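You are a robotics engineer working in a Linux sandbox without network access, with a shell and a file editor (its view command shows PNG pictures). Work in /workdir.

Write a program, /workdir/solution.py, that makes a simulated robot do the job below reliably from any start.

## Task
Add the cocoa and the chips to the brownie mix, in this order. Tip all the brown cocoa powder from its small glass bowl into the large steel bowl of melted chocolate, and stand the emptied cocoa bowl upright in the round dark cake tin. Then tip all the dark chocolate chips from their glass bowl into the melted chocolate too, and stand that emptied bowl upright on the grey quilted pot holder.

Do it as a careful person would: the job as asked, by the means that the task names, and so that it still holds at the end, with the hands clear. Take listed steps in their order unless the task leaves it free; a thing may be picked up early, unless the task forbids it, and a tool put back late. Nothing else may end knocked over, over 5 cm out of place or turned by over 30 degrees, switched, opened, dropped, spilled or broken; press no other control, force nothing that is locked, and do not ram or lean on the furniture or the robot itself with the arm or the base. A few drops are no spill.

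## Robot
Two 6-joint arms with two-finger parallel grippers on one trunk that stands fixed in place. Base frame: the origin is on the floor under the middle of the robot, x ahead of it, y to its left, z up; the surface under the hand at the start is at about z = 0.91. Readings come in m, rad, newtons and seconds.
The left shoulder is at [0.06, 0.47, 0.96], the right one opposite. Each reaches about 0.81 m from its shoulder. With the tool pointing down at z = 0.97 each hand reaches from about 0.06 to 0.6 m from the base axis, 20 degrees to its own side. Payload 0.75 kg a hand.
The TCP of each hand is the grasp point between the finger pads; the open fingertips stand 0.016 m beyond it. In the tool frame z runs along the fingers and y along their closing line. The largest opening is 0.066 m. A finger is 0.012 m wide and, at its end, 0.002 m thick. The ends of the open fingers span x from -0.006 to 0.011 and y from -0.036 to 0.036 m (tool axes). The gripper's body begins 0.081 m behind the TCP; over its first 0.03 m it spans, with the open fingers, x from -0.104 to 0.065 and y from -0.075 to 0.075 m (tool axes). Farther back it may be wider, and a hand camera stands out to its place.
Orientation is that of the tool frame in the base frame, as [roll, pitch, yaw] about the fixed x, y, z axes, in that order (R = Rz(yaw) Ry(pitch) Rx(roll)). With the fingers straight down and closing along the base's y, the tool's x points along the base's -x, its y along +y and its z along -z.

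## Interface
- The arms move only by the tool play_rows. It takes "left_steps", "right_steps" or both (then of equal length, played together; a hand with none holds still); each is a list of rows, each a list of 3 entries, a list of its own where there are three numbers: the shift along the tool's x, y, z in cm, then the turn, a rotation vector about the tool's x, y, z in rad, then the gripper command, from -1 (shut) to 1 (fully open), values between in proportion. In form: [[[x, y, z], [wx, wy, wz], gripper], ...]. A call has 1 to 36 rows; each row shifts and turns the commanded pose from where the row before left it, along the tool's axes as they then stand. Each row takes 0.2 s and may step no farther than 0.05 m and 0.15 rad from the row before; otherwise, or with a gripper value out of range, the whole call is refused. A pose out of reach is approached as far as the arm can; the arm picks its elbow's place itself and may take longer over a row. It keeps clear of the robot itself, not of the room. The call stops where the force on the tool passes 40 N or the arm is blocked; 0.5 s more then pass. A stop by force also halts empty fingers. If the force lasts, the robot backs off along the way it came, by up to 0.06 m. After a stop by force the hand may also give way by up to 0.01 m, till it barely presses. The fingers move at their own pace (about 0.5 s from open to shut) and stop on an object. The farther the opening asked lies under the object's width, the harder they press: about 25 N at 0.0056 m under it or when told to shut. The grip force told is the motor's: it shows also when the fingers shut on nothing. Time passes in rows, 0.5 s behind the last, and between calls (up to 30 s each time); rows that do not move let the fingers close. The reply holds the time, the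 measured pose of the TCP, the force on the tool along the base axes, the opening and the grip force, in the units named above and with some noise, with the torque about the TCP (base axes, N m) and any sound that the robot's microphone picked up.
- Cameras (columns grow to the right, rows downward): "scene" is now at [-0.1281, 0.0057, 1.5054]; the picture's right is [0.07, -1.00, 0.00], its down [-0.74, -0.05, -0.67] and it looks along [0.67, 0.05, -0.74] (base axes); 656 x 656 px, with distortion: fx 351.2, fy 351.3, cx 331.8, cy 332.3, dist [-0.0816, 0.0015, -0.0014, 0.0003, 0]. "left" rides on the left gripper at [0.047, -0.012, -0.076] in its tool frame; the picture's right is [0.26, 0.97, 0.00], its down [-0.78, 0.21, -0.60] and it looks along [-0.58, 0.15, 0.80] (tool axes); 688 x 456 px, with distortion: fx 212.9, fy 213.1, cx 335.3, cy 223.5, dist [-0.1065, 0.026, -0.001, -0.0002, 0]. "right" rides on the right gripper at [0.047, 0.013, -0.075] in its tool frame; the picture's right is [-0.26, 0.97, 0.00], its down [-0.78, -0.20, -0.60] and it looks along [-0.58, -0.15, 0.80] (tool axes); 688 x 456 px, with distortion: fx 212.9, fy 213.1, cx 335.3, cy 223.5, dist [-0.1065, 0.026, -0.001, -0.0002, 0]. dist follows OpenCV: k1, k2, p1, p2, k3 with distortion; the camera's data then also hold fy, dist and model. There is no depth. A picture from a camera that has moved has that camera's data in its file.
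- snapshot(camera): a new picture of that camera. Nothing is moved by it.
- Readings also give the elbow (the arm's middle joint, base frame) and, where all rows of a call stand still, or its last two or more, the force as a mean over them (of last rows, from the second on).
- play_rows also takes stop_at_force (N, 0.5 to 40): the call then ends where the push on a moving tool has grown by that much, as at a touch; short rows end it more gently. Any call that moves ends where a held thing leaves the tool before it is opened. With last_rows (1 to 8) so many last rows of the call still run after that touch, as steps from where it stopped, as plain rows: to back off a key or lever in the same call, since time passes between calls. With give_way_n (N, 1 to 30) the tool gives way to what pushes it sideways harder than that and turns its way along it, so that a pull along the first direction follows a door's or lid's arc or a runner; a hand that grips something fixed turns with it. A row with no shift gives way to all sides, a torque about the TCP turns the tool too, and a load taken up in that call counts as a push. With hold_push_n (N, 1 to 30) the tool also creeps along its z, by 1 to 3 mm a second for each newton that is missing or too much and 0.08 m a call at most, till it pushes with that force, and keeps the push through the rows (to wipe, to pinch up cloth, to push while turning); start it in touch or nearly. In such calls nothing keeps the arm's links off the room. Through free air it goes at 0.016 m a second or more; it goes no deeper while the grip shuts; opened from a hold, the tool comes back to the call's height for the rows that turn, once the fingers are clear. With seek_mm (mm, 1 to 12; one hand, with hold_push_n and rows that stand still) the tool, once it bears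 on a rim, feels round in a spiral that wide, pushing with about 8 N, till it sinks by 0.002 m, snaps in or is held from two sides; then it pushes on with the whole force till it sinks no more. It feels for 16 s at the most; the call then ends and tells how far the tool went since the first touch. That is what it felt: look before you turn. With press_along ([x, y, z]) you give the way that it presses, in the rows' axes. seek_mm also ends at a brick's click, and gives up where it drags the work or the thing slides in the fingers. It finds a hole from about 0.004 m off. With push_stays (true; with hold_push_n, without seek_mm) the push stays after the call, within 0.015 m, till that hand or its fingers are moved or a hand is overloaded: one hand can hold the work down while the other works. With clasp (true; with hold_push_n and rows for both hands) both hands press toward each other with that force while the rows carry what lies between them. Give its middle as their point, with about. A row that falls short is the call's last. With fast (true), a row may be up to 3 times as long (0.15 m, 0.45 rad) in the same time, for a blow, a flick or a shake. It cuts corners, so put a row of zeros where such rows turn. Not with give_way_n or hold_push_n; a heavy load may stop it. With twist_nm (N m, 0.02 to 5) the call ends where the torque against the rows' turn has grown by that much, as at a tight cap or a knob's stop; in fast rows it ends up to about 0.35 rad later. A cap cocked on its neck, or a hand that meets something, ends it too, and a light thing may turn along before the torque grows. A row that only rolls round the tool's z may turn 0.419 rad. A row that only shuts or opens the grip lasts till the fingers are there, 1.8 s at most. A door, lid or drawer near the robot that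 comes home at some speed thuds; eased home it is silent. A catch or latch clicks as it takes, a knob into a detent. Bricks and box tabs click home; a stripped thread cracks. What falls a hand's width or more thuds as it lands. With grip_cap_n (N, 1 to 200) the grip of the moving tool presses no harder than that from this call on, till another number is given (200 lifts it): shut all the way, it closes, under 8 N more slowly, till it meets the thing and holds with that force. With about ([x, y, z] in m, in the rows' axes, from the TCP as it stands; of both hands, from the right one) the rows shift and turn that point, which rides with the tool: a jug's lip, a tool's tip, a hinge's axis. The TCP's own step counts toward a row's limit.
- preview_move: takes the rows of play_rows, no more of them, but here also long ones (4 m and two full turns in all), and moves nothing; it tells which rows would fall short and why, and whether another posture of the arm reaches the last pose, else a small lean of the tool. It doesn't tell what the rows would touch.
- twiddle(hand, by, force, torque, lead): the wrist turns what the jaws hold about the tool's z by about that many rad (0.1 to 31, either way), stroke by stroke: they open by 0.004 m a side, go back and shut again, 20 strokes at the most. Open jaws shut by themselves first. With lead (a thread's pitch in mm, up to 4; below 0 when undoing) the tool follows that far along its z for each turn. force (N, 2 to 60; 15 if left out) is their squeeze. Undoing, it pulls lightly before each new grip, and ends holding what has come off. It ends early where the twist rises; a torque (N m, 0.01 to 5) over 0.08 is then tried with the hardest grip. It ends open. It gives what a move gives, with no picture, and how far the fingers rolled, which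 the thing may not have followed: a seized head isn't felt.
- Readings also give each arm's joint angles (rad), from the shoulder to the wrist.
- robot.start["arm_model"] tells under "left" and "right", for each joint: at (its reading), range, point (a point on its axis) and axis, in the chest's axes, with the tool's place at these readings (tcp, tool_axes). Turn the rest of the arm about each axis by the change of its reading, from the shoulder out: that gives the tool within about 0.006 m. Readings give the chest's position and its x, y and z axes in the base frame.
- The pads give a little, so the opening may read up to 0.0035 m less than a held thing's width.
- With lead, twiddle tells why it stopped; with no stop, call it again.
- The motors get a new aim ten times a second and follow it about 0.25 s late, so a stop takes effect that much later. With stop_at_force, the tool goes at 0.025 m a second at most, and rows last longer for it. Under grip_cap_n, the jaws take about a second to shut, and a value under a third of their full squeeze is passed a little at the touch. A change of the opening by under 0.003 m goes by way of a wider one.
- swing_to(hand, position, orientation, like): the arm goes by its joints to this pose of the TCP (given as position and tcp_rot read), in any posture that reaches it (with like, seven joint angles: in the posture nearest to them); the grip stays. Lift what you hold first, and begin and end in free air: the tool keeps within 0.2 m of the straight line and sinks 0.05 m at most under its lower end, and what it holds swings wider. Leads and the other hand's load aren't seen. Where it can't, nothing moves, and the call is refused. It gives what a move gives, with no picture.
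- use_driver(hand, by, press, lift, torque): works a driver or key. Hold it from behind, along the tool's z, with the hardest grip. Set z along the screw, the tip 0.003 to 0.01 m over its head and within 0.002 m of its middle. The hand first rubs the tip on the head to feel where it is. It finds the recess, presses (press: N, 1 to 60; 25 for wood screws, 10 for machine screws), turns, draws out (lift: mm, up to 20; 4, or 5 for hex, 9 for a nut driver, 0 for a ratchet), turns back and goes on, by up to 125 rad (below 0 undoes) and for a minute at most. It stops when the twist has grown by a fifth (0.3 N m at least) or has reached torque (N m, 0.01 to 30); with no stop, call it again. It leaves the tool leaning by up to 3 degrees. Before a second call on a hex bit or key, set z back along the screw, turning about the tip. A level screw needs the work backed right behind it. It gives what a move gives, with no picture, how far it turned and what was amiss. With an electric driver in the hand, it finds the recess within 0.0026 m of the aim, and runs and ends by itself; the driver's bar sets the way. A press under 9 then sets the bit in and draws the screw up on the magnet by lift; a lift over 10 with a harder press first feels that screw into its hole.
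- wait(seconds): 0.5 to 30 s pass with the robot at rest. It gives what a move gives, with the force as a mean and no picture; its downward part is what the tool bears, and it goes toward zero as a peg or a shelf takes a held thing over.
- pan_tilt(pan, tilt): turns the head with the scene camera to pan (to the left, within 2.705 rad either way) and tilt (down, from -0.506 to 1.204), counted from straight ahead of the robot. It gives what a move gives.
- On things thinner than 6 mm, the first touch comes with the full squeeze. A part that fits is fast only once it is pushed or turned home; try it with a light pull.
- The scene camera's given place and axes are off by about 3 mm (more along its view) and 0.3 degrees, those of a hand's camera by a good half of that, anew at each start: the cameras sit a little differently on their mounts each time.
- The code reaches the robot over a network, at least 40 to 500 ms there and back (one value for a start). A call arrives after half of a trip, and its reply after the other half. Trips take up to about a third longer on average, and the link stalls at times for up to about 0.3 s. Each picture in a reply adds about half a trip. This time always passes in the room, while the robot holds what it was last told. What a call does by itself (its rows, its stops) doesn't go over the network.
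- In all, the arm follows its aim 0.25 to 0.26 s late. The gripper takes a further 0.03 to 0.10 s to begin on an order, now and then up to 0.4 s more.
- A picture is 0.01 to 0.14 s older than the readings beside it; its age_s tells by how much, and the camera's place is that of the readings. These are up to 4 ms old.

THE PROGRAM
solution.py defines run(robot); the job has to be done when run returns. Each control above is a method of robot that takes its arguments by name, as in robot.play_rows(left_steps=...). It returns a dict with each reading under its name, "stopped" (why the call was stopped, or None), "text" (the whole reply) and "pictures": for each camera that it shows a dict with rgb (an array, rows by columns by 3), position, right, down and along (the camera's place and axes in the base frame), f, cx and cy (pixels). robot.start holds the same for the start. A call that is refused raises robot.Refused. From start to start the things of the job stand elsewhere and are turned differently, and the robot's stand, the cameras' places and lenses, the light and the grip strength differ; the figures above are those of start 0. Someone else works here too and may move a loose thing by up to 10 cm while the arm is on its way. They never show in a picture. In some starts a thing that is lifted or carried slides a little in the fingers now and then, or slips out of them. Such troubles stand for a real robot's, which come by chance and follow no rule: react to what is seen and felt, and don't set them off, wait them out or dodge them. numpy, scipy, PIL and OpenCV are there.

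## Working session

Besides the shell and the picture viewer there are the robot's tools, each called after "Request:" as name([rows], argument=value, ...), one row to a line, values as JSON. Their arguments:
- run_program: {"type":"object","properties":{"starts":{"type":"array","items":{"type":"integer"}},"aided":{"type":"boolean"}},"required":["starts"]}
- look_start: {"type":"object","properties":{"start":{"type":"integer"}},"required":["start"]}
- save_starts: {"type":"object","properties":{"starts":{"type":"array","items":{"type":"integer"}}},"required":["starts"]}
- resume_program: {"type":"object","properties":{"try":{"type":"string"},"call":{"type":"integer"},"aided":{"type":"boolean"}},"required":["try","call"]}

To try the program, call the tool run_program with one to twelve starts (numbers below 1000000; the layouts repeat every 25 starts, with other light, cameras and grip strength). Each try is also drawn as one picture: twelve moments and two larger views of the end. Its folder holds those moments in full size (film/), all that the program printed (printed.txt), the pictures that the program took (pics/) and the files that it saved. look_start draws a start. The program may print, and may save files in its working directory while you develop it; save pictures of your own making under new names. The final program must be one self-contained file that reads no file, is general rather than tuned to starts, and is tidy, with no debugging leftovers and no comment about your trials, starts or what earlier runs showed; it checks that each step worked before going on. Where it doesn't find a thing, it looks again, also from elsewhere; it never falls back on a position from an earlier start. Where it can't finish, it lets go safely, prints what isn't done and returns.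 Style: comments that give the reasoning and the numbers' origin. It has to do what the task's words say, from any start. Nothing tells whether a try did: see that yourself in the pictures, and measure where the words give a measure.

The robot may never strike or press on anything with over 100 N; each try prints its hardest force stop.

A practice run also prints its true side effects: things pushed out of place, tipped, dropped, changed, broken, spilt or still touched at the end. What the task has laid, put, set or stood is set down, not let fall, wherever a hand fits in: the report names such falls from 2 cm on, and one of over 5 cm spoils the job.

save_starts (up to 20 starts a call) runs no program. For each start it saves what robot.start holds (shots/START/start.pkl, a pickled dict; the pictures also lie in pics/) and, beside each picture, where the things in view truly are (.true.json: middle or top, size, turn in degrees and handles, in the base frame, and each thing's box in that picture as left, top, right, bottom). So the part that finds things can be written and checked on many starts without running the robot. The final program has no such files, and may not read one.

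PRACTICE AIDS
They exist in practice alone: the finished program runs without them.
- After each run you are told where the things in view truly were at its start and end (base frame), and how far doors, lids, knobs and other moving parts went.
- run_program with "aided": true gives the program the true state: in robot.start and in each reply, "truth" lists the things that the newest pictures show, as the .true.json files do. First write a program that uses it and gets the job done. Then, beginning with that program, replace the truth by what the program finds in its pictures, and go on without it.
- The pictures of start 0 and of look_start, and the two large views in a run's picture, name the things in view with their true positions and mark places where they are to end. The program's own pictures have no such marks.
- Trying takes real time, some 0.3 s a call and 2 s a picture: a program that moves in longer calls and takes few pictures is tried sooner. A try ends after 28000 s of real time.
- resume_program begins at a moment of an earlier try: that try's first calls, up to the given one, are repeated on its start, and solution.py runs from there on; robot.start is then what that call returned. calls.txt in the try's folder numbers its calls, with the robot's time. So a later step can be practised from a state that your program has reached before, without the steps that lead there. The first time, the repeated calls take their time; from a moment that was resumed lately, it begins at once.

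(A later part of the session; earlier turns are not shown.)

Request:
run_program(starts=[4,5,7,8,9,10,11,12,13,14,15,16], aided=true)

```text
start 4: the program ran to its end; ended at 91 s after 53 calls; force stops 0; side effects: none; picture: runs/007_start4/film.png
truly, at the start (base frame, m): small glass bowl of cocoa middle [0.303, -0.294, 0.938], turned -86.0 degrees; large steel mixing bowl middle [0.44, -0.05, 0.963], turned -90.0 degrees; cake tin top [0.561, -0.324, 0.914], turned -1.0 degrees; glass bowl of chocolate chips middle [0.328, 0.205, 0.943], turned -177.0 degrees; pot holder middle [0.53, 0.22, 0.916], turned -90.0 degrees; cake tin middle [0.561, -0.324, 0.947], turned -1.0 degrees; kitchen scale tare button middle [0.544, 0.695, 0.929], slid to -0.0 (shut 0.0, open 0.002); large glass bowl of sugar middle [0.655, 0.47, 0.963], turned -90.0 degrees; top left bench unit drawer middle [0.467, 0.565, 0.779], slid to 0.0 (shut 0.0, open 0.475)
truly, at the end (base frame, m): small glass bowl of cocoa middle [0.574, -0.316, 0.942], turned -102.0 degrees; large steel mixing bowl middle [0.44, -0.05, 0.963], turned -90.0 degrees; cake tin top [0.561, -0.324, 0.914], turned -1.0 degrees; glass bowl of chocolate chips middle [0.522, 0.234, 0.953], turned -155.0 degrees; pot holder middle [0.53, 0.22, 0.916], turned -90.0 degrees; cake tin middle [0.561, -0.324, 0.947], turned -1.0 degrees; kitchen scale tare button middle [0.544, 0.695, 0.929], slid to -0.0 (shut 0.0, open 0.002); large glass bowl of sugar middle [0.655, 0.47, 0.963], turned -90.0 degrees; top left bench unit drawer middle [0.467, 0.565, 0.779], slid to 0.0 (shut 0.0, open 0.475)
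truly, parts that move: kitchen scale tare button slides from 0 (shut) to 2 (open) mm: -0 at the start, -0 to -0 on the way, -0 at the end; top left bench unit drawer slides from 0 (shut) to 475 (open) mm: 0 at the start, 0 to 0 on the way, 0 at the end; top right bench unit drawer slides from 0 (shut) to 475 (open) mm: 0 at the start, 0 to 0 on the way, 0 at the end
DBG spot steel bowl [ 0.462 -0.05   0.91 ] 0.87 1.0
DBG spot cake tin [ 0.576 -0.33   0.91 ] 0.75 1.0
DBG spot cocoa bowl [ 0.318 -0.302  0.91 ] 0.58 0.98
DBG above [ 0.3   -0.288  0.91 ] 0.7871763706207275 0.9950739 -146.91916444466418
DBG fit1 [ 0.298 -0.288  0.959] [0.5   0.019] 0.59072
DBG fit2 [ 0.302 -0.294  0.96 ] [-0.138 -1.726] 0.46630764
DBG hold [-1.477  0.573 -2.437] [ 2.006 -1.845] 0.3895739 0.9422222222222222
DBG spot steel bowl [ 0.456 -0.048  0.91 ] 0.62 0.98
DBG hold [-1.022  0.981 -3.351] [ 0.127 -2.116] 0.41164413 0.0
DBG hold [-1.713  0.658 -2.264] [ 1.327 -2.292] 0.40680885 0.0
DBG target [ 0.576 -0.33   0.91 ] [ 0.566 -0.318  0.91 ] 0.4783329665660858 0.89084893 -164.817265957484
DBG touch -0.006403941578740691 stopped in row 13 (right hand): the force on the tool changed by as much as was asked; the commanded pose now lies on the row's line, as far along as the tool got
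DBG stands [ 0.576 -0.313  0.91 ] 0.5501222610473633 [ 0.564 -0.315  0.91 ]
DBG spot steel bowl [ 0.462 -0.05   0.91 ] 0.87 1.0
DBG spot pot holder [0.532 0.22  0.91 ] 0.6 1.0
DBG spot chips bowl [0.338 0.204 0.91 ] 0.62 0.97
DBG above [0.33  0.204 0.91 ] 0.5908567905426025 0.83466667 136.25337564560172
DBG fit1 [0.329 0.202 0.971] [0.246 0.274] 0.49400023
DBG fit2 [0.327 0.205 0.973] [0.233 2.054] 0.48665014
DBG hold [-0.852 -5.926 -0.966] [1.176 2.525] 0.4538734 0.6133333333333333
DBG spot steel bowl [ 0.446 -0.054  0.91 ] 0.6 0.95
DBG hold [ 1.887 -3.035  2.887] [-0.07  -5.111] 0.32853022 0.6222222222222222
DBG hold [ 0.627 -6.076 -1.897] [1.291 4.361] 0.38697526 0.0
DBG target [0.532 0.22  0.91 ] [0.52  0.228 0.91 ] 0.4291527271270752 0.80524766 152.08655364744254
DBG touch -0.007149397210892694 stopped in row 12 (left hand): the force on the tool changed by as much as was asked; the commanded pose now lies on the row's line, as far along as the tool got
DBG stands [0.526 0.232 0.91 ] 0.6840499639511108 [0.52 0.22 0.91]

start 5: the program ran to its end; ended at 95 s after 53 calls; force stops 0; side effects: none; picture: runs/007_start5/film.png
truly, at the start (base frame, m): small glass bowl of cocoa middle [0.381, -0.325, 0.938], turned 176.0 degrees; large steel mixing bowl middle [0.49, -0.05, 0.963], turned -90.0 degrees; cake tin top [0.58, -0.31, 0.914], turned -90.0 degrees; glass bowl of chocolate chips middle [0.361, 0.256, 0.943], turned 7.0 degrees; pot holder middle [0.58, 0.22, 0.916], turned -90.0 degrees; cake tin middle [0.58, -0.31, 0.947], turned -90.0 degrees; kitchen scale tare button middle [0.594, 0.695, 0.929], slid to -0.0 (shut 0.0, open 0.002); top left bench unit drawer middle [0.517, 0.565, 0.779], slid to 0.0 (shut 0.0, open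 0.475)
truly, at the end (base frame, m): small glass bowl of cocoa middle [0.59, -0.31, 0.942], turned 167.0 degrees; large steel mixing bowl middle [0.49, -0.05, 0.963], turned -90.0 degrees; glass bowl of chocolate chips middle [0.565, 0.237, 0.953], turned 25.0 degrees; pot holder middle [0.58, 0.22, 0.916], turned -90.0 degrees; cake tin middle [0.58, -0.31, 0.947], turned -90.0 degrees; kitchen scale tare button middle [0.594, 0.695, 0.929], slid to -0.0 (shut 0.0, open 0.002); top left bench unit drawer middle [0.517, 0.565, 0.779], slid to 0.0 (shut 0.0, open 0.475)
truly, parts that move: kitchen scale tare button slides from 0 (shut) to 2 (open) mm: -0 at the start, -0 to -0 on the way, -0 at the end; top left bench unit drawer slides from 0 (shut) to 475 (open) mm: 0 at the start, 0 to 0 on the way, 0 at the end; top right bench unit drawer slides from 0 (shut) to 475 (open) mm: 0 at the start, 0 to 0 on the way, 0 at the end
DBG spot steel bowl [ 0.502 -0.046  0.91 ] 0.85 1.0
DBG spot cake tin [ 0.586 -0.314  0.91 ] 0.7 1.0
DBG spot cocoa bowl [ 0.388 -0.332  0.91 ] 0.57 1.0
DBG above [ 0.376 -0.32   0.91 ] 0.7040528059005737 0.9950739 -157.2030483512667
DBG fit1 [ 0.375 -0.322  0.962] [-0.209  0.262] 0.6226542
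DBG fit2 [ 0.38  -0.327  0.957] [ 3.758 -3.191] 0.49849737
DBG hold [0.892 2.898 2.208] [ 1.154 -2.388] 0.39651856 0.8311111111111111
DBG spot steel bowl [ 0.498 -0.044  0.91 ] 0.61 0.98
DBG hold [ 1.235  3.481 -0.089] [-0.336 -2.916] 0.46632466 0.9955555555555555
DBG hold [0.69  3.465 0.264] [ 1.079 -2.53 ] 0.42994058 0.0
DBG target [ 0.586 -0.314  0.91 ] [ 0.578 -0.312  0.91 ] 0.4543777406215668 0.8873838 -163.49378461389946
DBG touch -0.0067856889069050075 stopped in row 11 (right hand): the force on the tool changed by as much as was asked; the commanded pose now lies on the row's line, as far along as the tool got
DBG stands [ 0.59  -0.309  0.91 ] 0.6033739447593689 [ 0.58  -0.305  0.91 ]
DBG spot steel bowl [ 0.502 -0.046  0.91 ] 0.85 1.0
DBG spot pot holder [0.574 0.22  0.91 ] 0.68 1.0
DBG spot chips bowl [0.368 0.26  0.91 ] 0.63 0.95
DBG above [0.368 0.258 0.91 ] 0.5702125430107117 0.71555555 145.70908392336293
DBG fit1 [0.365 0.261 0.973] [ 0.114 -0.588] 0.5718816
DBG fit2 [0.357 0.254 0.968] [ 2.527 -0.904] 0.49168563
DBG hold [-0.811 -2.741  1.298] [2.036 1.797] 0.43865538 0.7422222222222222
DBG spot steel bowl [ 0.488 -0.052  0.91 ] 0.57 0.92
DBG hold [-0.125 -4.324  2.765] [2.158 0.66 ] 0.43007413 0.36444444444444446
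DBG hold [-2.583 -3.904 -0.772] [2.683 4.233] 0.43503806 0.0
DBG target [0.574 0.22  0.91 ] [0.56 0.23 0.91] 0.679246187210083 0.92467767 154.05794807838788
DBG touch -0.011210113262902888 stopped in row 11 (left hand): the force on the tool changed by as much as was asked; the commanded pose now lies on the row's line, as far along as the tool got
DBG stands [0.56  0.236 0.91 ] 0.6812134981155396 [0.558 0.222 0.91 ]

start 7: the program ran to its end; ended at 100 s after 59 calls; force stops 0; side effects: none; picture: runs/007_start7/film.png
truly, at the start (base frame, m): small glass bowl of cocoa middle [0.431, -0.266, 0.938], turned -23.0 degrees; large steel mixing bowl middle [0.54, 0.0, 0.963], turned -90.0 degrees; cake tin top [0.63, -0.26, 0.914], turned -90.0 degrees; glass bowl of chocolate chips middle [0.397, 0.331, 0.943], turned -71.0 degrees; pot holder middle [0.66, 0.266, 0.916], turned 85.0 degrees
truly, at the end (base frame, m): small glass bowl of cocoa middle [0.646, -0.247, 0.942], turned -29.0 degrees; large steel mixing bowl middle [0.54, 0.0, 0.963], turned -90.0 degrees; cake tin top [0.63, -0.26, 0.914], turned -90.0 degrees; glass bowl of chocolate chips middle [0.674, 0.273, 0.953], turned -66.0 degrees; pot holder middle [0.66, 0.266, 0.916], turned 85.0 degrees
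truly, parts that move: top right bench unit drawer slides from 0 (shut) to 475 (open) mm: 0 at the start, 0 to 0 on the way, 0 at the end; top left bench unit drawer slides from 0 (shut) to 475 (open) mm: 0 at the start, 0 to 0 on the way, 0 at the end
-1.75 ] 0.46483997 0.0
DBG target [ 0.624 -0.254  0.91 ] [ 0.636 -0.248  0.91 ] 0.48632073402404785 0.86927074 -159.06194415716377
DBG touch 0.025083883363873127 stopped in row 3 (right hand): the force on the tool changed by as much as was asked; the commanded pose now lies on the row's line, as far along as the tool got
DBG touch 0.02439608287322792 stopped in row 5 (right hand): the force on the tool changed by as much as was asked; the commanded pose now lies on the row's line, as far along as the tool got
DBG touch 0.020855095952741598 stopped in row 3 (right hand): the force on the tool changed by as much as was asked; the commanded pose now lies on the row's line, as far along as the tool got
DBG touch 0.017589527693113394 stopped in row 5 (right hand): the force on the tool changed by as much as was asked; the commanded pose now lies on the row's line, as far along as the tool got
DBG stands [ 0.647 -0.248  0.91 ] 0.5623397827148438 [ 0.629 -0.256  0.91 ]
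DBG spot steel bowl [0.538 0.002 0.91 ] 0.81 1.0
DBG spot pot holder [0.674 0.268 0.91 ] 0.7 1.0
DBG spot chips bowl [0.398 0.332 0.91 ] 0.55 0.98
DBG above [0.394 0.33  0.91 ] 0.5630764961242676 0.62844443 157.7615380200364
DBG fit1 [0.392 0.329 0.972] [0.267 0.013] 0.562934
DBG fit2 [0.393 0.332 0.974] [-0.69   1.414] 0.45168224
DBG hold [-0.914 -4.499 -4.555] [2.307 1.837] 0.45498714 0.7155555555555555
DBG spot steel bowl [0.532 0.002 0.91 ] 0.59 0.81
DBG hold [-1.997  2.882  0.721] [2.189 3.077] 0.3976718 0.27555555555555555
DBG hold [ 1.508 -4.698  2.442] [ 6.495 -2.235] 0.44292006 0.0
DBG target [0.674 0.268 0.91 ] [0.67 0.27 0.91] 0.7217503190040588 1.0 161.7724608808125
DBG touch 0.02324443333669679 stopped in row 3 (left hand): the force on the tool changed by as much as was asked; the commanded pose now lies on the row's line, as far along as the tool got
DBG touch 0.02475904218045588 stopped in row 1 (left hand): the force on the tool changed by as much as was asked; the commanded pose now lies on the row's line, as far along as the tool got
DBG touch 0.025151935922417823 stopped in row 2 (left hand): the force on the tool changed by as much as was asked; the commanded pose now lies on the row's line, as far along as the tool got
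DBG touch 0.021603581542195993 stopped in row 4 (left hand): the force on the tool changed by as much as was asked; the commanded pose now lies on the row's line, as far along as the tool got
DBG stands [0.672 0.272 0.91 ] 0.614061176776886 [0.67  0.264 0.91 ]

start 8: the program ran to its end; ended at 130 s after 64 calls; force stops 0; side effects: none; picture: runs/007_start8/film.png
truly, at the start (base frame, m): small glass bowl of cocoa middle [0.368, -0.327, 0.938], turned -93.0 degrees; large steel mixing bowl middle [0.49, -0.05, 0.963], turned -90.0 degrees; cake tin top [0.606, -0.32, 0.914], turned 180.0 degrees; glass bowl of chocolate chips middle [0.342, 0.25, 0.943], turned 109.0 degrees; pot holder middle [0.58, 0.22, 0.916], turned -90.0 degrees; cake tin middle [0.606, -0.32, 0.947], turned 180.0 degrees; top left bench unit drawer middle [0.517, 0.565, 0.779], slid to 0.0 (shut 0.0, open 0.475)
truly, at the end (base frame, m): small glass bowl of cocoa middle [0.613, -0.314, 0.942], turned -104.0 degrees; large steel mixing bowl middle [0.49, -0.05, 0.963], turned -90.0 degrees; glass bowl of chocolate chips middle [0.569, 0.23, 0.953], turned 120.0 degrees; pot holder middle [0.58, 0.22, 0.916], turned -90.0 degrees; cake tin middle [0.606, -0.32, 0.947], turned 180.0 degrees; top left bench unit drawer middle [0.517, 0.565, 0.779], slid to 0.0 (shut 0.0, open 0.475)
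truly, parts that move: top left bench unit drawer slides from 0 (shut) to 475 (open) mm: 0 at the start, 0 to 0 on the way, 0 at the end; top right bench unit drawer slides from 0 (shut) to 475 (open) mm: 0 at the start, 0 to 0 on the way, 0 at the end
DBG spot steel bowl [ 0.492 -0.04   0.91 ] 0.85 1.0
DBG spot cake tin [ 0.608 -0.314  0.91 ] 0.65 0.99
DBG spot cocoa bowl [ 0.366 -0.324  0.91 ] 0.55 1.0
DBG above [ 0.368 -0.324  0.91 ] 0.6006896495819092 0.99671596 -154.4778118227627
DBG fit1 [ 0.367 -0.326  0.96 ] [-0.01   0.051] 0.5569997
DBG fit2 [ 0.365 -0.324  0.96 ] [-0.628 -0.816] 0.51403534
DBG hold [ 0.91   0.84  -0.959] [ 0.149 -1.081] 0.40576777 0.92
DBG spot steel bowl [ 0.494 -0.04   0.91 ] 0.6 0.98
DBG hold [ 0.397  1.498 -2.708] [ 0.425 -2.071] 0.47215906 1.0
DBG hold [0.113 0.228 0.675] [ 3.933 -1.542] 0.3716108 0.0
DBG target [ 0.608 -0.314  0.91 ] [ 0.602 -0.31   0.91 ] 0.4896710515022278 0.92613006 -164.10018435858896
DBG touch -0.006433945127398921 stopped in row 12 (right hand): the force on the tool changed by as much as was asked; the commanded pose now lies on the row's line, as far along as the tool got
DBG stands [ 0.614 -0.309  0.91 ] 0.6223726272583008 [ 0.606 -0.313  0.91 ]
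DBG spot steel bowl [ 0.49  -0.042  0.91 ] 0.85 1.0
DBG spot pot holder [0.566 0.224 0.91 ] 0.74 1.0
DBG spot chips bowl [0.342 0.252 0.91 ] 0.58 0.99
DBG above [0.342 0.248 0.91 ] 0.5745730996131897 0.72355556 142.3069160541976
DBG fit1 [0.341 0.25  0.975] [ 0.293 -1.38 ] 0.5533071
DBG fit2 [0.344 0.254 0.976] [-2.409 -0.355] 0.4226354
Setback with the chips bowl: the bowl slipped out of the fingers
DBG spot steel bowl [ 0.49  -0.042  0.91 ] 0.85 1.0
DBG spot pot holder [0.566 0.224 0.91 ] 0.74 1.0
DBG spot chips bowl [0.34  0.256 0.91 ] 0.55 1.0
DBG above [0.34  0.254 0.91 ] 0.5389646291732788 0.6622222 142.62275672241623
DBG fit1 [0.338 0.255 0.975] [ 0.23 -0.53] 0.5261509
DBG fit2 [0.341 0.259 0.976] [-2.144 -0.095] 0.42407444
DBG hold [-0.427 -2.581  1.163] [1.69  1.352] 0.46317992 0.6133333333333333
DBG spot steel bowl [ 0.484 -0.046  0.91 ] 0.56 0.91
DBG hold [-0.93  -4.905  2.04 ] [2.365 0.039] 0.3730297 0.24444444444444444
DBG hold [-1.522 -3.009  1.325] [4.983 1.54 ] 0.371358 0.0
DBG target [0.566 0.224 0.91 ] [0.568 0.23  0.91 ] 0.5468681454658508 0.7941642 154.08171367838978
DBG touch -0.009905539202714309 stopped in row 10 (left hand): the force on the tool changed by as much as was asked; the commanded pose now lies on the row's line, as far along as the tool got
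DBG stands [0.572 0.236 0.91 ] 0.7168116569519043 [0.568 0.228 0.91 ]

start 9: the program ran to its end; ended at 103 s after 53 calls; force stops 0; side effects: none; picture: runs/007_start9/film.png
truly, at the start (base frame, m): small glass bowl of cocoa middle [0.375, -0.318, 0.938], turned 20.0 degrees; large steel mixing bowl middle [0.49, -0.05, 0.963], turned -90.0 degrees; cake tin top [0.58, -0.31, 0.914], turned -90.0 degrees; glass bowl of chocolate chips middle [0.361, 0.262, 0.943], turned 6.0 degrees; pot holder middle [0.58, 0.22, 0.916], turned -90.0 degrees; cake tin middle [0.58, -0.31, 0.947], turned -90.0 degrees; kitchen scale tare button middle [0.594, 0.695, 0.929], slid to -0.0 (shut 0.0, open 0.002); top left bench unit drawer middle [0.517, 0.565, 0.779], slid to 0.0 (shut 0.0, open 0.475)
truly, at the end (base frame, m): small glass bowl of cocoa middle [0.605, -0.303, 0.942], turned 13.0 degrees; large steel mixing bowl middle [0.49, -0.05, 0.963], turned -90.0 degrees; cake tin top [0.58, -0.31, 0.914], turned -90.0 degrees; glass bowl of chocolate chips middle [0.563, 0.225, 0.953], turned 14.0 degrees; pot holder middle [0.58, 0.22, 0.916], turned -90.0 degrees; cake tin middle [0.58, -0.31, 0.947], turned -90.0 degrees; kitchen scale tare button middle [0.594, 0.695, 0.929], slid to -0.0 (shut 0.0, open 0.002); top left bench unit drawer middle [0.517, 0.565, 0.779], slid to 0.0 (shut 0.0, open 0.475)
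truly, parts that move: kitchen scale tare button slides from 0 (shut) to 2 (open) mm: -0 at the start, -0 to -0 on the way, -0 at the end; top left bench unit drawer slides from 0 (shut) to 475 (open) mm: 0 at the start, 0 to 0 on the way, 0 at the end; top right bench unit drawer slides from 0 (shut) to 475 (open) mm: 0 at the start, 0 to 0 on the way, 0 at the end
DBG spot steel bowl [ 0.502 -0.042  0.91 ] 0.84 1.0
DBG spot cake tin [ 0.588 -0.304  0.91 ] 0.66 1.0
DBG spot cocoa bowl [ 0.384 -0.314  0.91 ] 0.59 0.99
DBG above [ 0.374 -0.308  0.91 ] 0.6343355774879456 1.0 -154.29004621918872
DBG fit1 [ 0.373 -0.31   0.963] [0.394 0.098] 0.7041903
DBG fit2 [ 0.372 -0.316  0.967] [-1.582 -2.679] 0.46428195
DBG hold [ 0.554  3.994 -1.509] [ 1.925 -0.649] 0.4188726 0.8711111111111111
DBG spot steel bowl [ 0.508 -0.05   0.91 ] 0.59 0.94
DBG hold [ 0.794  5.719 -2.524] [ 0.302 -1.587] 0.4726403 1.0
DBG hold [-0.545  4.017 -1.982] [4.804 1.547] 0.36619022 0.0
DBG target [ 0.588 -0.304  0.91 ] [ 0.592 -0.302  0.91 ] 0.48103153705596924 0.9220349 -157.54716834030216
DBG touch -0.0005461411307938757 stopped in row 8 (right hand): the force on the tool changed by as much as was asked; the commanded pose now lies on the row's line, as far along as the tool got
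DBG stands [ 0.609 -0.296  0.91 ] 0.602738618850708 [ 0.591 -0.3    0.91 ]
DBG spot steel bowl [ 0.502 -0.042  0.91 ] 0.84 1.0
DBG spot pot holder [0.578 0.224 0.91 ] 0.69 1.0
DBG spot chips bowl [0.368 0.268 0.91 ] 0.56 0.96
DBG above [0.35  0.264 0.91 ] 0.611806333065033 0.7635556 146.74136844245297
DBG fit1 [0.349 0.26  0.972] [0.221 0.31 ] 0.51703185
DBG fit2 [0.355 0.266 0.968] [3.379 2.78 ] 0.44071257
DBG hold [-1.032 -4.016 -0.564] [1.346 1.964] 0.40167257 0.7511111111111111
DBG spot steel bowl [ 0.502 -0.038  0.91 ] 0.62 0.82
DBG hold [ 0.217 -8.292  0.864] [1.041 4.208] 0.36551893 0.2222222222222222
DBG hold [-0.766 -5.428 -1.058] [0.568 9.739] 0.34919977 0.0
DBG target [0.578 0.224 0.91 ] [0.554 0.22  0.91 ] 0.4835083782672882 0.86541504 154.59679443569956
DBG touch -0.0017864242206889758 stopped in row 8 (left hand): the force on the tool changed by as much as was asked; the commanded pose now lies on the row's line, as far along as the tool got
DBG stands [0.556 0.224 0.91 ] 0.7029005289077759 [0.556 0.216 0.91 ]

start 10: the program ran to its end; ended at 108 s after 56 calls; force stops 0; side effects: none; picture: runs/007_start10/film.png
truly, at the start (base frame, m): small glass bowl of cocoa middle [0.293, -0.249, 0.938], turned -150.0 degrees; large steel mixing bowl middle [0.44, 0.0, 0.963], turned -90.0 degrees; cake tin top [0.53, -0.26, 0.914], turned -90.0 degrees; glass bowl of chocolate chips middle [0.303, 0.26, 0.943], turned -28.0 degrees; pot holder middle [0.53, 0.27, 0.916], turned -90.0 degrees; cake tin middle [0.53, -0.26, 0.947], turned -90.0 degrees; large glass bowl of sugar middle [0.655, 0.52, 0.963], turned -90.0 degrees; kitchen scale tare button middle [0.544, 0.745, 0.929], slid to -0.0 (shut 0.0, open 0.002); top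 left bench unit drawer middle [0.467, 0.615, 0.779], slid to 0.0 (shut 0.0, open 0.475); top right bench unit drawer middle [0.467, -0.615, 0.779], slid to 0.0 (shut 0.0, open 0.475)
truly, at the end (base frame, m): small glass bowl of cocoa middle [0.535, -0.253, 0.942], turned -174.0 degrees; large steel mixing bowl middle [0.44, 0.0, 0.963], turned -90.0 degrees; glass bowl of chocolate chips middle [0.517, 0.287, 0.953], turned -6.0 degrees; pot holder middle [0.53, 0.27, 0.916], turned -90.0 degrees; cake tin middle [0.53, -0.26, 0.947], turned -90.0 degrees; large glass bowl of sugar middle [0.655, 0.52, 0.963], turned -90.0 degrees; kitchen scale tare button middle [0.544, 0.745, 0.929], slid to -0.0 (shut 0.0, open 0.002); top left bench unit drawer middle [0.467, 0.615, 0.779], slid to 0.0 (shut 0.0, open 0.475); top right bench unit drawer middle [0.467, -0.615, 0.779], slid to 0.0 (shut 0.0, open 0.475)
truly, parts that move: kitchen scale tare button slides from 0 (shut) to 2 (open) mm: -0 at the start, -0 to -0 on the way, -0 at the end; top left bench unit drawer slides from 0 (shut) to 475 (open) mm: 0 at the start, 0 to 0 on the way, 0 at the end; top right bench unit drawer slides from 0 (shut) to 475 (open) mm: 0 at the start, 0 to 0 on the way, 0 at the end
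el bowl [0.438 0.002 0.91 ] 0.88 1.0
DBG spot cake tin [ 0.534 -0.252  0.91 ] 0.74 0.99
DBG spot cocoa bowl [ 0.292 -0.246  0.91 ] 0.63 1.0
DBG above [ 0.298 -0.258  0.91 ] 0.499190092086792 0.9458128 -135.99230739158378
DBG fit1 [ 0.295 -0.259  0.958] [-0.96  -0.899] 0.5348957
DBG fit2 [ 0.292 -0.255  0.956] [1.473 1.912] 0.558494
DBG hold [-1.896 -0.218 -7.252] [1.393 5.063] 0.4083692 0.9822222222222222
DBG spot steel bowl [0.438 0.004 0.91 ] 0.6 1.0
DBG hold [ -2.812   1.203 -15.75 ] [-0.612 -3.689] 0.41041943 1.0
DBG hold [-0.47   0.61  -4.611] [0.892 3.935] 0.3909085 0.0
DBG target [ 0.534 -0.252  0.91 ] [ 0.52  -0.256  0.91 ] 0.5380558967590332 0.939833 -155.2915840659255
DBG touch 0.008807571275650461 stopped in row 8 (right hand): the force on the tool changed by as much as was asked; the commanded pose now lies on the row's line, as far along as the tool got
DBG touch 0.008359564100119954 stopped in row 4 (right hand): the force on the tool changed by as much as was asked; the commanded pose now lies on the row's line, as far along as the tool got
DBG touch 0.007459564100120053 stopped in row 3 (right hand): the force on the tool changed by as much as was asked; the commanded pose now lies on the row's line, as far along as the tool got
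DBG touch 0.005025762496135178 stopped in row 3 (right hand): the force on the tool changed by as much as was asked; the commanded pose now lies on the row's line, as far along as the tool got
DBG stands [ 0.531 -0.26   0.91 ] 0.5343559980392456 [ 0.521 -0.266  0.91 ]
DBG spot steel bowl [0.438 0.002 0.91 ] 0.87 1.0
DBG spot pot holder [0.514 0.272 0.91 ] 0.76 1.0
DBG spot chips bowl [0.304 0.26  0.91 ] 0.7 0.86
DBG above [0.298 0.244 0.91 ] 0.5582743883132935 0.6231111 139.29637088424235
DBG fit1 [0.303 0.244 0.969] [-0.13   1.273] 0.46583983
DBG fit2 [0.297 0.249 0.977] [0.858 5.771] 0.44924685
DBG hold [ 1.388 -3.827  4.979] [-0.242  5.79 ] 0.44356117 0.68
DBG spot steel bowl [0.436 0.002 0.91 ] 0.58 0.97
DBG hold [-1.98  -3.77   3.183] [0.36  4.446] 0.4209306 0.3422222222222222
DBG hold [-0.529 -4.847  2.684] [0.768 8.379] 0.39765772 0.008888888888888889
DBG target [0.514 0.272 0.91 ] [0.516 0.268 0.91 ] 0.34007877111434937 0.76996154 156.4474644003673
DBG touch 0.0013773457536605527 stopped in row 8 (left hand): the force on the tool changed by as much as was asked; the commanded pose now lies on the row's line, as far along as the tool got
DBG stands [0.522 0.276 0.91 ] 0.5888627767562866 [0.546 0.25  0.91 ]

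start 11: the program ran to its end; ended at 97 s after 53 calls; force stops 0; side effects: none; picture: runs/007_start11/film.png
truly, at the start (base frame, m): small glass bowl of cocoa middle [0.355, -0.358, 0.938], turned -104.0 degrees; large steel mixing bowl middle [0.49, -0.05, 0.963], turned -90.0 degrees; cake tin top [0.58, -0.31, 0.914], turned -90.0 degrees; glass bowl of chocolate chips middle [0.366, 0.276, 0.943], turned -8.0 degrees; pot holder middle [0.58, 0.22, 0.916], turned -90.0 degrees; cake tin middle [0.58, -0.31, 0.947], turned -90.0 degrees; kitchen scale tare button middle [0.594, 0.695, 0.929], slid to -0.0 (shut 0.0, open 0.002); top left bench unit drawer middle [0.517, 0.565, 0.779], slid to 0.0 (shut 0.0, open 0.475)
truly, at the end (base frame, m): small glass bowl of cocoa middle [0.603, -0.308, 0.942], turned -122.0 degrees; large steel mixing bowl middle [0.49, -0.05, 0.963], turned -90.0 degrees; cake tin top [0.58, -0.31, 0.914], turned -90.0 degrees; glass bowl of chocolate chips middle [0.566, 0.224, 0.953], turned -3.0 degrees; pot holder middle [0.58, 0.22, 0.916], turned -90.0 degrees; cake tin middle [0.58, -0.31, 0.947], turned -90.0 degrees; top left bench unit drawer middle [0.517, 0.565, 0.779], slid to 0.0 (shut 0.0, open 0.475)
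truly, parts that move: kitchen scale tare button slides from 0 (shut) to 2 (open) mm: -0 at the start, -0 to -0 on the way, -0 at the end; top left bench unit drawer slides from 0 (shut) to 475 (open) mm: 0 at the start, 0 to 0 on the way, 0 at the end; top right bench unit drawer slides from 0 (shut) to 475 (open) mm: 0 at the start, 0 to 0 on the way, 0 at the end
DBG spot steel bowl [ 0.502 -0.044  0.91 ] 0.84 1.0
DBG spot cake tin [ 0.586 -0.31   0.91 ] 0.67 1.0
DBG spot cocoa bowl [ 0.356 -0.358  0.91 ] 0.55 1.0
DBG above [ 0.36 -0.36  0.91] 0.5577318072319031 0.98357964 -159.263919837891
DBG fit1 [ 0.358 -0.365  0.968] [0.451 0.838] 0.50194836
DBG fit2 [ 0.352 -0.36   0.968] [-0.089  0.543] 0.43762866
DBG hold [-0.249  6.779 -3.804] [1.851 2.452] 0.4454304 0.9911111111111112
DBG spot steel bowl [ 0.492 -0.046  0.91 ] 0.62 0.93
DBG hold [ 1.422  7.256 -4.192] [-0.037  1.319] 0.43091226 1.0
DBG hold [-1.112  8.091 -5.99 ] [2.679 1.658] 0.39611164 0.0
DBG target [ 0.586 -0.31   0.91 ] [ 0.59  -0.308  0.91 ] 0.49464207887649536 0.87887853 -163.07422041378942
DBG touch 0.004314311093094991 stopped in row 7 (right hand): the force on the tool changed by as much as was asked; the commanded pose now lies on the row's line, as far along as the tool got
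DBG stands [ 0.608 -0.307  0.91 ] 0.5364682078361511 [ 0.59  -0.309  0.91 ]
DBG spot steel bowl [ 0.502 -0.044  0.91 ] 0.84 1.0
DBG spot pot holder [0.576 0.224 0.91 ] 0.66 1.0
DBG spot chips bowl [0.368 0.278 0.91 ] 0.55 0.9
DBG above [0.358 0.274 0.91 ] 0.6020492315292358 0.8693333 148.08329692769166
DBG fit1 [0.356 0.27  0.973] [-0.008 -0.043] 0.5322848
DBG fit2 [0.362 0.278 0.973] [1.785 2.543] 0.42690226
DBG hold [-0.961 -4.13  -2.243] [3.058 4.12 ] 0.36607 0.8711111111111111
DBG spot steel bowl [ 0.49  -0.048  0.91 ] 0.58 0.89
DBG hold [0.045 2.89  1.547] [1.431 4.01 ] 0.34227535 0.6311111111111111
DBG hold [-1.011 -5.656 -5.327] [0.54  3.417] 0.32263175 0.0
DBG target [0.576 0.224 0.91 ] [0.562 0.222 0.91 ] 0.4464726448059082 0.8242479 154.52415914897495
DBG touch -0.00683053841725334 stopped in row 9 (left hand): the force on the tool changed by as much as was asked; the commanded pose now lies on the row's line, as far along as the tool got
DBG stands [0.564 0.222 0.91 ] 0.6774855852127075 [0.562 0.216 0.91 ]

start 12: the program ran to its end; ended at 119 s after 53 calls; force stops 0; side effects: none; picture: runs/007_start12/film.png
truly, at the start (base frame, m): small glass bowl of cocoa middle [0.337, -0.32, 0.938], turned -117.0 degrees; large steel mixing bowl middle [0.49, -0.05, 0.963], turned -90.0 degrees; cake tin top [0.567, -0.32, 0.914], turned 2.0 degrees; glass bowl of chocolate chips middle [0.392, 0.289, 0.943], turned -177.0 degrees; pot holder middle [0.58, 0.22, 0.916], turned -90.0 degrees; cake tin middle [0.567, -0.32, 0.947], turned 2.0 degrees; kitchen scale tare button middle [0.594, 0.695, 0.929], slid to -0.0 (shut 0.0, open 0.002); top left bench unit drawer middle [0.517, 0.565, 0.779], slid to 0.0 (shut 0.0, open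 0.475)
truly, at the end (base frame, m): small glass bowl of cocoa middle [0.579, -0.32, 0.942], turned -127.0 degrees; large steel mixing bowl middle [0.49, -0.05, 0.963], turned -90.0 degrees; cake tin top [0.567, -0.32, 0.914], turned 2.0 degrees; glass bowl of chocolate chips middle [0.572, 0.246, 0.953], turned -169.0 degrees; pot holder middle [0.58, 0.22, 0.916], turned -90.0 degrees; cake tin middle [0.567, -0.32, 0.947], turned 2.0 degrees; kitchen scale tare button middle [0.594, 0.695, 0.929], slid to -0.0 (shut 0.0, open 0.002); top left bench unit drawer middle [0.517, 0.565, 0.779], slid to 0.0 (shut 0.0, open 0.475)
truly, parts that move: kitchen scale tare button slides from 0 (shut) to 2 (open) mm: -0 at the start, -0 to -0 on the way, -0 at the end; top left bench unit drawer slides from 0 (shut) to 475 (open) mm: 0 at the start, 0 to 0 on the way, 0 at the end; top right bench unit drawer slides from 0 (shut) to 475 (open) mm: 0 at the start, 0 to 0 on the way, 0 at the end; second left bench unit drawer slides from 0 (shut) to 475 (open) mm: 0 at the start, 0 to 0 on the way, 0 at the end
DBG spot steel bowl [ 0.496 -0.044  0.91 ] 0.84 1.0
DBG spot cake tin [ 0.57  -0.318  0.91 ] 0.75 1.0
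DBG spot cocoa bowl [ 0.336 -0.322  0.91 ] 0.64 0.99
DBG above [ 0.334 -0.316  0.91 ] 0.6188808679580688 0.9917898 -151.83062791381454
DBG fit1 [ 0.331 -0.318  0.962] [-0.276 -0.141] 0.52798915
DBG fit2 [ 0.336 -0.322  0.963] [-0.829 -1.05 ] 0.46193743
DBG hold [ 1.305 -0.382 -0.983] [ 0.198 -0.831] 0.4458305 0.9555555555555556
DBG spot steel bowl [ 0.488 -0.05   0.91 ] 0.61 0.98
DBG hold [ 0.61  -0.302  0.338] [ 2.537 -0.775] 0.421236 0.9777777777777777
DBG hold [-0.587 -1.079 -1.264] [4.082 0.918] 0.34299567 0.0
DBG target [ 0.57  -0.318  0.91 ] [ 0.568 -0.318  0.91 ] 0.5246147513389587 0.90108675 -163.42451792261497
DBG touch 0.00032647022675591497 stopped in row 12 (right hand): the force on the tool changed by as much as was asked; the commanded pose now lies on the row's line, as far along as the tool got
DBG stands [ 0.578 -0.319  0.91 ] 0.617712140083313 [ 0.568 -0.315  0.91 ]
DBG spot steel bowl [ 0.496 -0.044  0.91 ] 0.84 1.0
DBG spot pot holder [0.572 0.22  0.91 ] 0.72 1.0
DBG spot chips bowl [0.394 0.29  0.91 ] 0.54 0.91
DBG above [0.398 0.296 0.91 ] 0.515803337097168 0.54044443 151.6522084117156
DBG fit1 [0.399 0.299 0.973] [ 0.096 -0.226] 0.5669329
DBG fit2 [0.394 0.291 0.967] [-1.242 -4.43 ] 0.34734663
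DBG hold [-2.297 -1.955 -7.314] [-3.357  5.396] 0.37279594 0.49333333333333335
DBG spot steel bowl [ 0.488 -0.05   0.91 ] 0.61 0.97
DBG hold [-0.455 -5.595  2.174] [-1.043  4.202] 0.3863413 0.25333333333333335
DBG hold [-1.545 -1.729 -1.172] [3.915 8.166] 0.3778411 0.0
DBG target [0.572 0.22  0.91 ] [0.568 0.24  0.91 ] 0.6448045372962952 0.91902286 153.9565409451192
DBG touch -0.01214924078945867 stopped in row 12 (left hand): the force on the tool changed by as much as was asked; the commanded pose now lies on the row's line, as far along as the tool got
DBG stands [0.572 0.262 0.91 ] 0.7151445150375366 [0.566 0.242 0.91 ]

start 13: the program ran to its end; ended at 123 s after 53 calls; force stops 0; side effects: none; picture: runs/007_start13/film.png
truly, at the start (base frame, m): small glass bowl of cocoa middle [0.35, -0.278, 0.938], turned 51.0 degrees; large steel mixing bowl middle [0.49, 0.0, 0.963], turned -90.0 degrees; cake tin top [0.58, -0.26, 0.914], turned -90.0 degrees; glass bowl of chocolate chips middle [0.357, 0.301, 0.943], turned -48.0 degrees; pot holder middle [0.58, 0.27, 0.916], turned -90.0 degrees; cake tin middle [0.58, -0.26, 0.947], turned -90.0 degrees
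truly, at the end (base frame, m): small glass bowl of cocoa middle [0.587, -0.264, 0.942], turned 31.0 degrees; large steel mixing bowl middle [0.49, 0.0, 0.963], turned -90.0 degrees; glass bowl of chocolate chips middle [0.566, 0.281, 0.953], turned -36.0 degrees; pot holder middle [0.58, 0.27, 0.916], turned -90.0 degrees; cake tin middle [0.58, -0.26, 0.947], turned -90.0 degrees
truly, parts that move: top right bench unit drawer slides from 0 (shut) to 475 (open) mm: 0 at the start, 0 to 0 on the way, 0 at the end; top left bench unit drawer slides from 0 (shut) to 475 (open) mm: 0 at the start, 0 to 0 on the way, 0 at the end
DBG spot steel bowl [0.492 0.006 0.91 ] 0.83 1.0
DBG spot cake tin [ 0.578 -0.258  0.91 ] 0.7 1.0
DBG spot cocoa bowl [ 0.35 -0.28  0.91] 0.59 1.0
DBG above [ 0.358 -0.282  0.91 ] 0.5682454109191895 1.0 -146.74065078971947
DBG fit1 [ 0.356 -0.285  0.963] [-0.488  0.736] 0.49857435
DBG fit2 [ 0.351 -0.281  0.96 ] [-1.125  1.505] 0.56534773
DBG hold [-0.295  3.082 -0.958] [ 0.987 -0.538] 0.45786294 0.9511111111111111
DBG spot steel bowl [0.492 0.006 0.91 ] 0.56 1.0
DBG hold [-0.3    4.262 -2.987] [-0.71  -1.854] 0.3972266 1.0
DBG hold [-2.522  3.623 -2.66 ] [ 2.111 -2.899] 0.43037453 0.0
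DBG target [ 0.578 -0.258  0.91 ] [ 0.578 -0.262  0.91 ] 0.4740303158760071 0.9084895 -157.7234174616527
DBG touch -0.007426243499671026 stopped in row 13 (right hand): the force on the tool changed by as much as was asked; the commanded pose now lies on the row's line, as far along as the tool got
DBG stands [ 0.587 -0.272  0.91 ] 0.6851290464401245 [ 0.579 -0.266  0.91 ]
DBG spot steel bowl [0.492 0.006 0.91 ] 0.83 1.0
DBG spot pot holder [0.57 0.27 0.91] 0.69 1.0
DBG spot chips bowl [0.36 0.3  0.91] 0.55 0.96
DBG above [0.354 0.302 0.91 ] 0.5705223679542542 0.5911111 150.49013893303552
DBG fit1 [0.353 0.297 0.97 ] [-0.15  -0.196] 0.53406566
DBG fit2 [0.357 0.304 0.97 ] [1.419 2.557] 0.4965682
DBG hold [-1.049 -3.201 -0.62 ] [1.281 3.212] 0.39006242 0.7555555555555555
DBG spot steel bowl [0.484 0.    0.91 ] 0.56 0.91
DBG hold [ 0.376 -4.612  3.141] [-0.141 -0.529] 0.42002082 0.2222222222222222
DBG hold [-1.878 -5.307 -3.263] [-2.601  7.048] 0.3599948 0.0
DBG target [0.57 0.27 0.91] [0.566 0.276 0.91 ] 0.4192436933517456 0.78330696 158.60650719407866
DBG touch -0.007310001729029403 stopped in row 10 (left hand): the force on the tool changed by as much as was asked; the commanded pose now lies on the row's line, as far along as the tool got
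DBG stands [0.568 0.282 0.91 ] 0.7034605741500854 [0.568 0.27  0.91 ]

start 14: the program ran to its end; ended at 101 s after 53 calls; force stops 0; side effects: none; picture: runs/007_start14/film.png
truly, at the start (base frame, m): small glass bowl of cocoa middle [0.343, -0.319, 0.938], turned 3.0 degrees; large steel mixing bowl middle [0.49, -0.05, 0.963], turned -90.0 degrees; cake tin top [0.58, -0.31, 0.914], turned -90.0 degrees; glass bowl of chocolate chips middle [0.367, 0.212, 0.943], turned 116.0 degrees; pot holder middle [0.58, 0.22, 0.916], turned -90.0 degrees; cake tin middle [0.58, -0.31, 0.947], turned -90.0 degrees; kitchen scale tare button middle [0.594, 0.695, 0.929], slid to -0.0 (shut 0.0, open 0.002); top left bench unit drawer middle [0.517, 0.565, 0.779], slid to 0.0 (shut 0.0, open 0.475)
truly, at the end (base frame, m): small glass bowl of cocoa middle [0.597, -0.306, 0.942], turned -27.0 degrees; large steel mixing bowl middle [0.49, -0.05, 0.963], turned -90.0 degrees; cake tin top [0.58, -0.31, 0.914], turned -90.0 degrees; glass bowl of chocolate chips middle [0.572, 0.228, 0.953], turned 135.0 degrees; pot holder middle [0.58, 0.22, 0.916], turned -90.0 degrees; cake tin middle [0.58, -0.31, 0.947], turned -90.0 degrees; kitchen scale tare button middle [0.594, 0.695, 0.929], slid to -0.0 (shut 0.0, open 0.002); top left bench unit drawer middle [0.517, 0.565, 0.779], slid to 0.0 (shut 0.0, open 0.475)
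truly, parts that move: kitchen scale tare button slides from 0 (shut) to 2 (open) mm: -0 at the start, -0 to -0 on the way, -0 at the end; top left bench unit drawer slides from 0 (shut) to 475 (open) mm: 0 at the start, 0 to 0 on the way, 0 at the end; top right bench unit drawer slides from 0 (shut) to 475 (open) mm: 0 at the start, 0 to 0 on the way, 0 at the end
DBG spot steel bowl [ 0.494 -0.044  0.91 ] 0.85 1.0
DBG spot cake tin [ 0.584 -0.306  0.91 ] 0.69 0.99
DBG spot cocoa bowl [ 0.344 -0.32   0.91 ] 0.56 0.98
DBG above [ 0.36  -0.328  0.91 ] 0.5345889925956726 0.9770115 -152.15004020864617
DBG fit1 [ 0.357 -0.332  0.968] [-0.489  0.973] 0.43297005
DBG fit2 [ 0.345 -0.325  0.961] [-2.2    2.681] 0.5172955
DBG hold [-1.814  4.679  1.942] [3.576 4.025] 0.39363718 0.9644444444444444
DBG spot steel bowl [ 0.488 -0.048  0.91 ] 0.64 0.97
DBG hold [-1.654  6.739 -2.394] [0.064 0.712] 0.43563175 0.9777777777777777
DBG hold [-2.62   6.071 -2.428] [2.177 0.201] 0.41874078 0.0
DBG target [ 0.584 -0.306  0.91 ] [ 0.59  -0.308  0.91 ] 0.4428730905056 0.89510155 -162.61795756541892
DBG touch -0.003905986608101375 stopped in row 11 (right hand): the force on the tool changed by as much as was asked; the commanded pose now lies on the row's line, as far along as the tool got
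DBG stands [ 0.602 -0.317  0.91 ] 0.6258211135864258 [ 0.588 -0.321  0.91 ]
DBG spot steel bowl [ 0.494 -0.044  0.91 ] 0.85 0.99
DBG spot pot holder [0.574 0.22  0.91 ] 0.7 1.0
DBG spot chips bowl [0.368 0.212 0.91 ] 0.63 0.99
DBG above [0.366 0.204 0.91 ] 0.6066219806671143 0.70577776 140.03920071423084
DBG fit1 [0.363 0.201 0.973] [-0.229 -0.592] 0.5628427
DBG fit2 [0.362 0.205 0.975] [2.782 3.237] 0.45201692
DBG hold [-0.783 -3.73  -1.914] [2.634 4.94 ] 0.3509307 0.5866666666666667
DBG spot steel bowl [ 0.496 -0.042  0.91 ] 0.67 0.72
DBG hold [ 1.098 -5.692  2.38 ] [0.474 1.992] 0.40554366 0.2
DBG hold [-0.279 -4.843 -5.102] [-3.194  6.278] 0.36676493 0.0
DBG target [0.574 0.22  0.91 ] [0.566 0.216 0.91 ] 0.39454400539398193 0.7959738 154.05819183724012
DBG touch -0.00436669142902224 stopped in row 8 (left hand): the force on the tool changed by as much as was asked; the commanded pose now lies on the row's line, as far along as the tool got
DBG stands [0.572 0.216 0.91 ] 0.6533935070037842 [0.568 0.208 0.91 ]

start 15: the program ran to its end; ended at 97 s after 53 calls; force stops 0; side effects: spilled 3 ml or g; picture: runs/007_start15/film.png
truly, at the start (base frame, m): small glass bowl of cocoa middle [0.315, -0.292, 0.938], turned 102.0 degrees; large steel mixing bowl middle [0.44, 0.0, 0.963], turned -90.0 degrees; cake tin top [0.53, -0.26, 0.914], turned -90.0 degrees; glass bowl of chocolate chips middle [0.323, 0.297, 0.943], turned -145.0 degrees; pot holder middle [0.552, 0.27, 0.916], turned -99.0 degrees; cake tin middle [0.53, -0.26, 0.947], turned -90.0 degrees; large glass bowl of sugar middle [0.655, 0.52, 0.963], turned -90.0 degrees; kitchen scale tare button middle [0.544, 0.745, 0.929], slid to -0.0 (shut 0.0, open 0.002);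 top left bench unit drawer middle [0.467, 0.615, 0.779], slid to 0.0 (shut 0.0, open 0.475); top right bench unit drawer middle [0.467, -0.615, 0.779], slid to 0.0 (shut 0.0, open 0.475)
truly, at the end (base frame, m): small glass bowl of cocoa middle [0.546, -0.256, 0.942], turned 90.0 degrees; large steel mixing bowl middle [0.44, 0.0, 0.963], turned -90.0 degrees; cake tin top [0.53, -0.26, 0.914], turned -90.0 degrees; glass bowl of chocolate chips middle [0.534, 0.276, 0.953], turned -132.0 degrees; pot holder middle [0.552, 0.27, 0.916], turned -99.0 degrees; cake tin middle [0.53, -0.26, 0.947], turned -90.0 degrees; large glass bowl of sugar middle [0.655, 0.52, 0.963], turned -90.0 degrees; kitchen scale tare button middle [0.544, 0.745, 0.929], slid to -0.0 (shut 0.0, open 0.002); top left bench unit drawer middle [0.467, 0.615, 0.779], slid to 0.0 (shut 0.0, open 0.475); top right bench unit drawer middle [0.467, -0.615, 0.779], slid to 0.0 (shut 0.0, open 0.475)
truly, parts that move: kitchen scale tare button slides from 0 (shut) to 2 (open) mm: -0 at the start, -0 to -0 on the way, -0 at the end; top left bench unit drawer slides from 0 (shut) to 475 (open) mm: 0 at the start, 0 to 0 on the way, 0 at the end; top right bench unit drawer slides from 0 (shut) to 475 (open) mm: 0 at the start, 0 to 0 on the way, 0 at the end
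DBG spot steel bowl [ 0.438 -0.002  0.91 ] 0.84 1.0
DBG spot cake tin [ 0.536 -0.258  0.91 ] 0.74 1.0
DBG spot cocoa bowl [ 0.324 -0.294  0.91 ] 0.6 1.0
DBG above [ 0.308 -0.29   0.91 ] 0.658751368522644 0.99343187 -146.2999131019945
DBG fit1 [ 0.308 -0.293  0.962] [0.561 0.273] 0.57795143
DBG fit2 [ 0.313 -0.296  0.96 ] [ 2.09  -1.186] 0.46179232
DBG hold [-1.065  4.053 -1.83 ] [ 1.577 -1.506] 0.39395556 0.8844444444444445
DBG spot steel bowl [0.44 0.   0.91] 0.57 0.98
DBG hold [ 0.91   5.801 -0.633] [-1.86  -0.812] 0.3861097 1.0
DBG hold [-2.477  4.253 -1.749] [6.294 1.055] 0.37955177 0.0
DBG target [ 0.536 -0.258  0.91 ] [ 0.532 -0.256  0.91 ] 0.4953565001487732 0.9050244 -155.9883789936811
DBG touch 0.003694013391898676 stopped in row 11 (right hand): the force on the tool changed by as much as was asked; the commanded pose now lies on the row's line, as far along as the tool got
DBG stands [ 0.545 -0.256  0.91 ] 0.5559240579605103 [ 0.529 -0.254  0.91 ]
DBG spot steel bowl [ 0.438 -0.002  0.91 ] 0.84 1.0
DBG spot pot holder [0.546 0.274 0.91 ] 0.71 1.0
DBG spot chips bowl [0.33  0.298 0.91 ] 0.63 0.94
DBG above [0.318 0.294 0.91 ] 0.6044756174087524 0.672 147.49173550921947
DBG fit1 [0.314 0.294 0.973] [0.497 0.359] 0.46454206
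DBG fit2 [0.319 0.299 0.972] [2.539 2.56 ] 0.45532462
DBG hold [ 0.351 -5.066  1.846] [5.087 2.365] 0.4604491 0.6
DBG spot steel bowl [0.438 0.    0.91 ] 0.58 0.95
DBG hold [2.991 2.851 7.483] [1.291 3.247] 0.35918525 0.27111111111111114
DBG hold [-1.152 -6.358 -3.036] [1.852 0.932] 0.39176762 0.0
DBG target [0.546 0.274 0.91 ] [0.532 0.274 0.91 ] 0.5181785821914673 0.81655735 158.03207480595788
DBG touch -0.007648668182509866 stopped in row 12 (left hand): the force on the tool changed by as much as was asked; the commanded pose now lies on the row's line, as far along as the tool got
DBG stands [0.532 0.274 0.91 ] 0.6843480467796326 [0.534 0.27  0.91 ]

start 16: the program ran to its end; ended at 100 s after 53 calls; force stops 0; side effects: none; picture: runs/007_start16/film.png
truly, at the start (base frame, m): small glass bowl of cocoa middle [0.303, -0.241, 0.938], turned -179.0 degrees; large steel mixing bowl middle [0.44, 0.0, 0.963], turned -90.0 degrees; cake tin top [0.53, -0.26, 0.914], turned -90.0 degrees; glass bowl of chocolate chips middle [0.308, 0.328, 0.943], turned 165.0 degrees; pot holder middle [0.53, 0.27, 0.916], turned -90.0 degrees; cake tin middle [0.53, -0.26, 0.947], turned -90.0 degrees; large glass bowl of sugar middle [0.655, 0.52, 0.963], turned -90.0 degrees; kitchen scale tare button middle [0.544, 0.745, 0.929], slid to -0.0 (shut 0.0, open 0.002); top right bench unit drawer middle [0.467, -0.615, 0.779], slid to 0.0 (shut 0.0, open 0.475); top left bench unit drawer middle [0.467, 0.615, 0.779], slid to 0.0 (shut 0.0, open 0.475)
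truly, at the end (base frame, m): small glass bowl of cocoa middle [0.536, -0.252, 0.942], turned 161.0 degrees; large steel mixing bowl middle [0.44, 0.0, 0.963], turned -90.0 degrees; glass bowl of chocolate chips middle [0.515, 0.289, 0.953], turned 175.0 degrees; pot holder middle [0.53, 0.27, 0.916], turned -90.0 degrees; cake tin middle [0.53, -0.26, 0.947], turned -90.0 degrees; large glass bowl of sugar middle [0.655, 0.52, 0.963], turned -90.0 degrees; kitchen scale tare button middle [0.544, 0.745, 0.929], slid to -0.0 (shut 0.0, open 0.002); top left bench unit drawer middle [0.467, 0.615, 0.779], slid to 0.0 (shut 0.0, open 0.475); top right bench unit drawer middle [0.467, -0.615, 0.779], slid to 0.0 (shut 0.0, open 0.475)
truly, parts that move: kitchen scale tare button slides from 0 (shut) to 2 (open) mm: -0 at the start, -0 to -0 on the way, -0 at the end; top right bench unit drawer slides from 0 (shut) to 475 (open) mm: 0 at the start, 0 to 0 on the way, 0 at the end; top left bench unit drawer slides from 0 (shut) to 475 (open) mm: 0 at the start, 0 to 0 on the way, 0 at the end
DBG spot steel bowl [0.436 0.002 0.91 ] 0.85 1.0
DBG spot cake tin [ 0.534 -0.258  0.91 ] 0.77 1.0
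DBG spot cocoa bowl [ 0.308 -0.24   0.91 ] 0.64 1.0
DBG above [ 0.296 -0.24   0.91 ] 0.6413145065307617 0.98686373 -137.16898550114274
DBG fit1 [ 0.294 -0.242  0.96 ] [-0.046 -0.549] 0.5960803
DBG fit2 [ 0.3   -0.244  0.96 ] [ 1.25  -0.988] 0.47438526
DBG hold [-1.993  2.816 -2.447] [2.662 0.366] 0.37786803 0.9155555555555556
DBG spot steel bowl [0.452 0.002 0.91 ] 0.6 0.99
DBG hold [-2.644  4.644 -6.086] [ 1.638 -0.677] 0.36493877 1.0
DBG hold [-1.599  4.171 -2.596] [ 2.176 -0.558] 0.39927566 0.0
DBG target [ 0.534 -0.258  0.91 ] [ 0.528 -0.254  0.91 ] 0.5036147832870483 0.8991967 -155.91314029761557
DBG touch -0.004231987085956956 stopped in row 12 (right hand): the force on the tool changed by as much as was asked; the commanded pose now lies on the row's line, as far along as the tool got
DBG stands [ 0.535 -0.248  0.91 ] 0.5462524890899658 [ 0.527 -0.252  0.91 ]
DBG spot steel bowl [0.436 0.002 0.91 ] 0.85 1.0
DBG spot pot holder [0.52  0.272 0.91 ] 0.73 1.0
DBG spot chips bowl [0.306 0.33  0.91 ] 0.62 0.94
DBG above [0.318 0.336 0.91 ] 0.5222260355949402 0.65066665 150.33795954631097
DBG fit1 [0.314 0.343 0.984] [ 0.206 -0.564] 0.39201283
DBG fit2 [0.311 0.335 0.972] [-6.096 -4.592] 0.39039811
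DBG hold [-1.484 -1.653 -7.631] [-3.402  3.763] 0.35281053 0.49333333333333335
DBG spot steel bowl [0.436 0.002 0.91 ] 0.58 0.95
DBG hold [1.356 6.821 4.78 ] [-0.049  0.824] 0.3278898 0.3688888888888889
DBG hold [-4.101 -2.553 -5.427] [2.24 2.43] 0.37897027 0.0
DBG target [0.52  0.272 0.91 ] [0.518 0.292 0.91 ] 0.6837679147720337 0.8681294 156.70076681851742
DBG touch -0.0017321353405175266 stopped in row 10 (left hand): the force on the tool changed by as much as was asked; the commanded pose now lies on the row's line, as far along as the tool got
DBG stands [0.514 0.304 0.91 ] 0.6307098865509033 [0.516 0.29  0.91 ]
```

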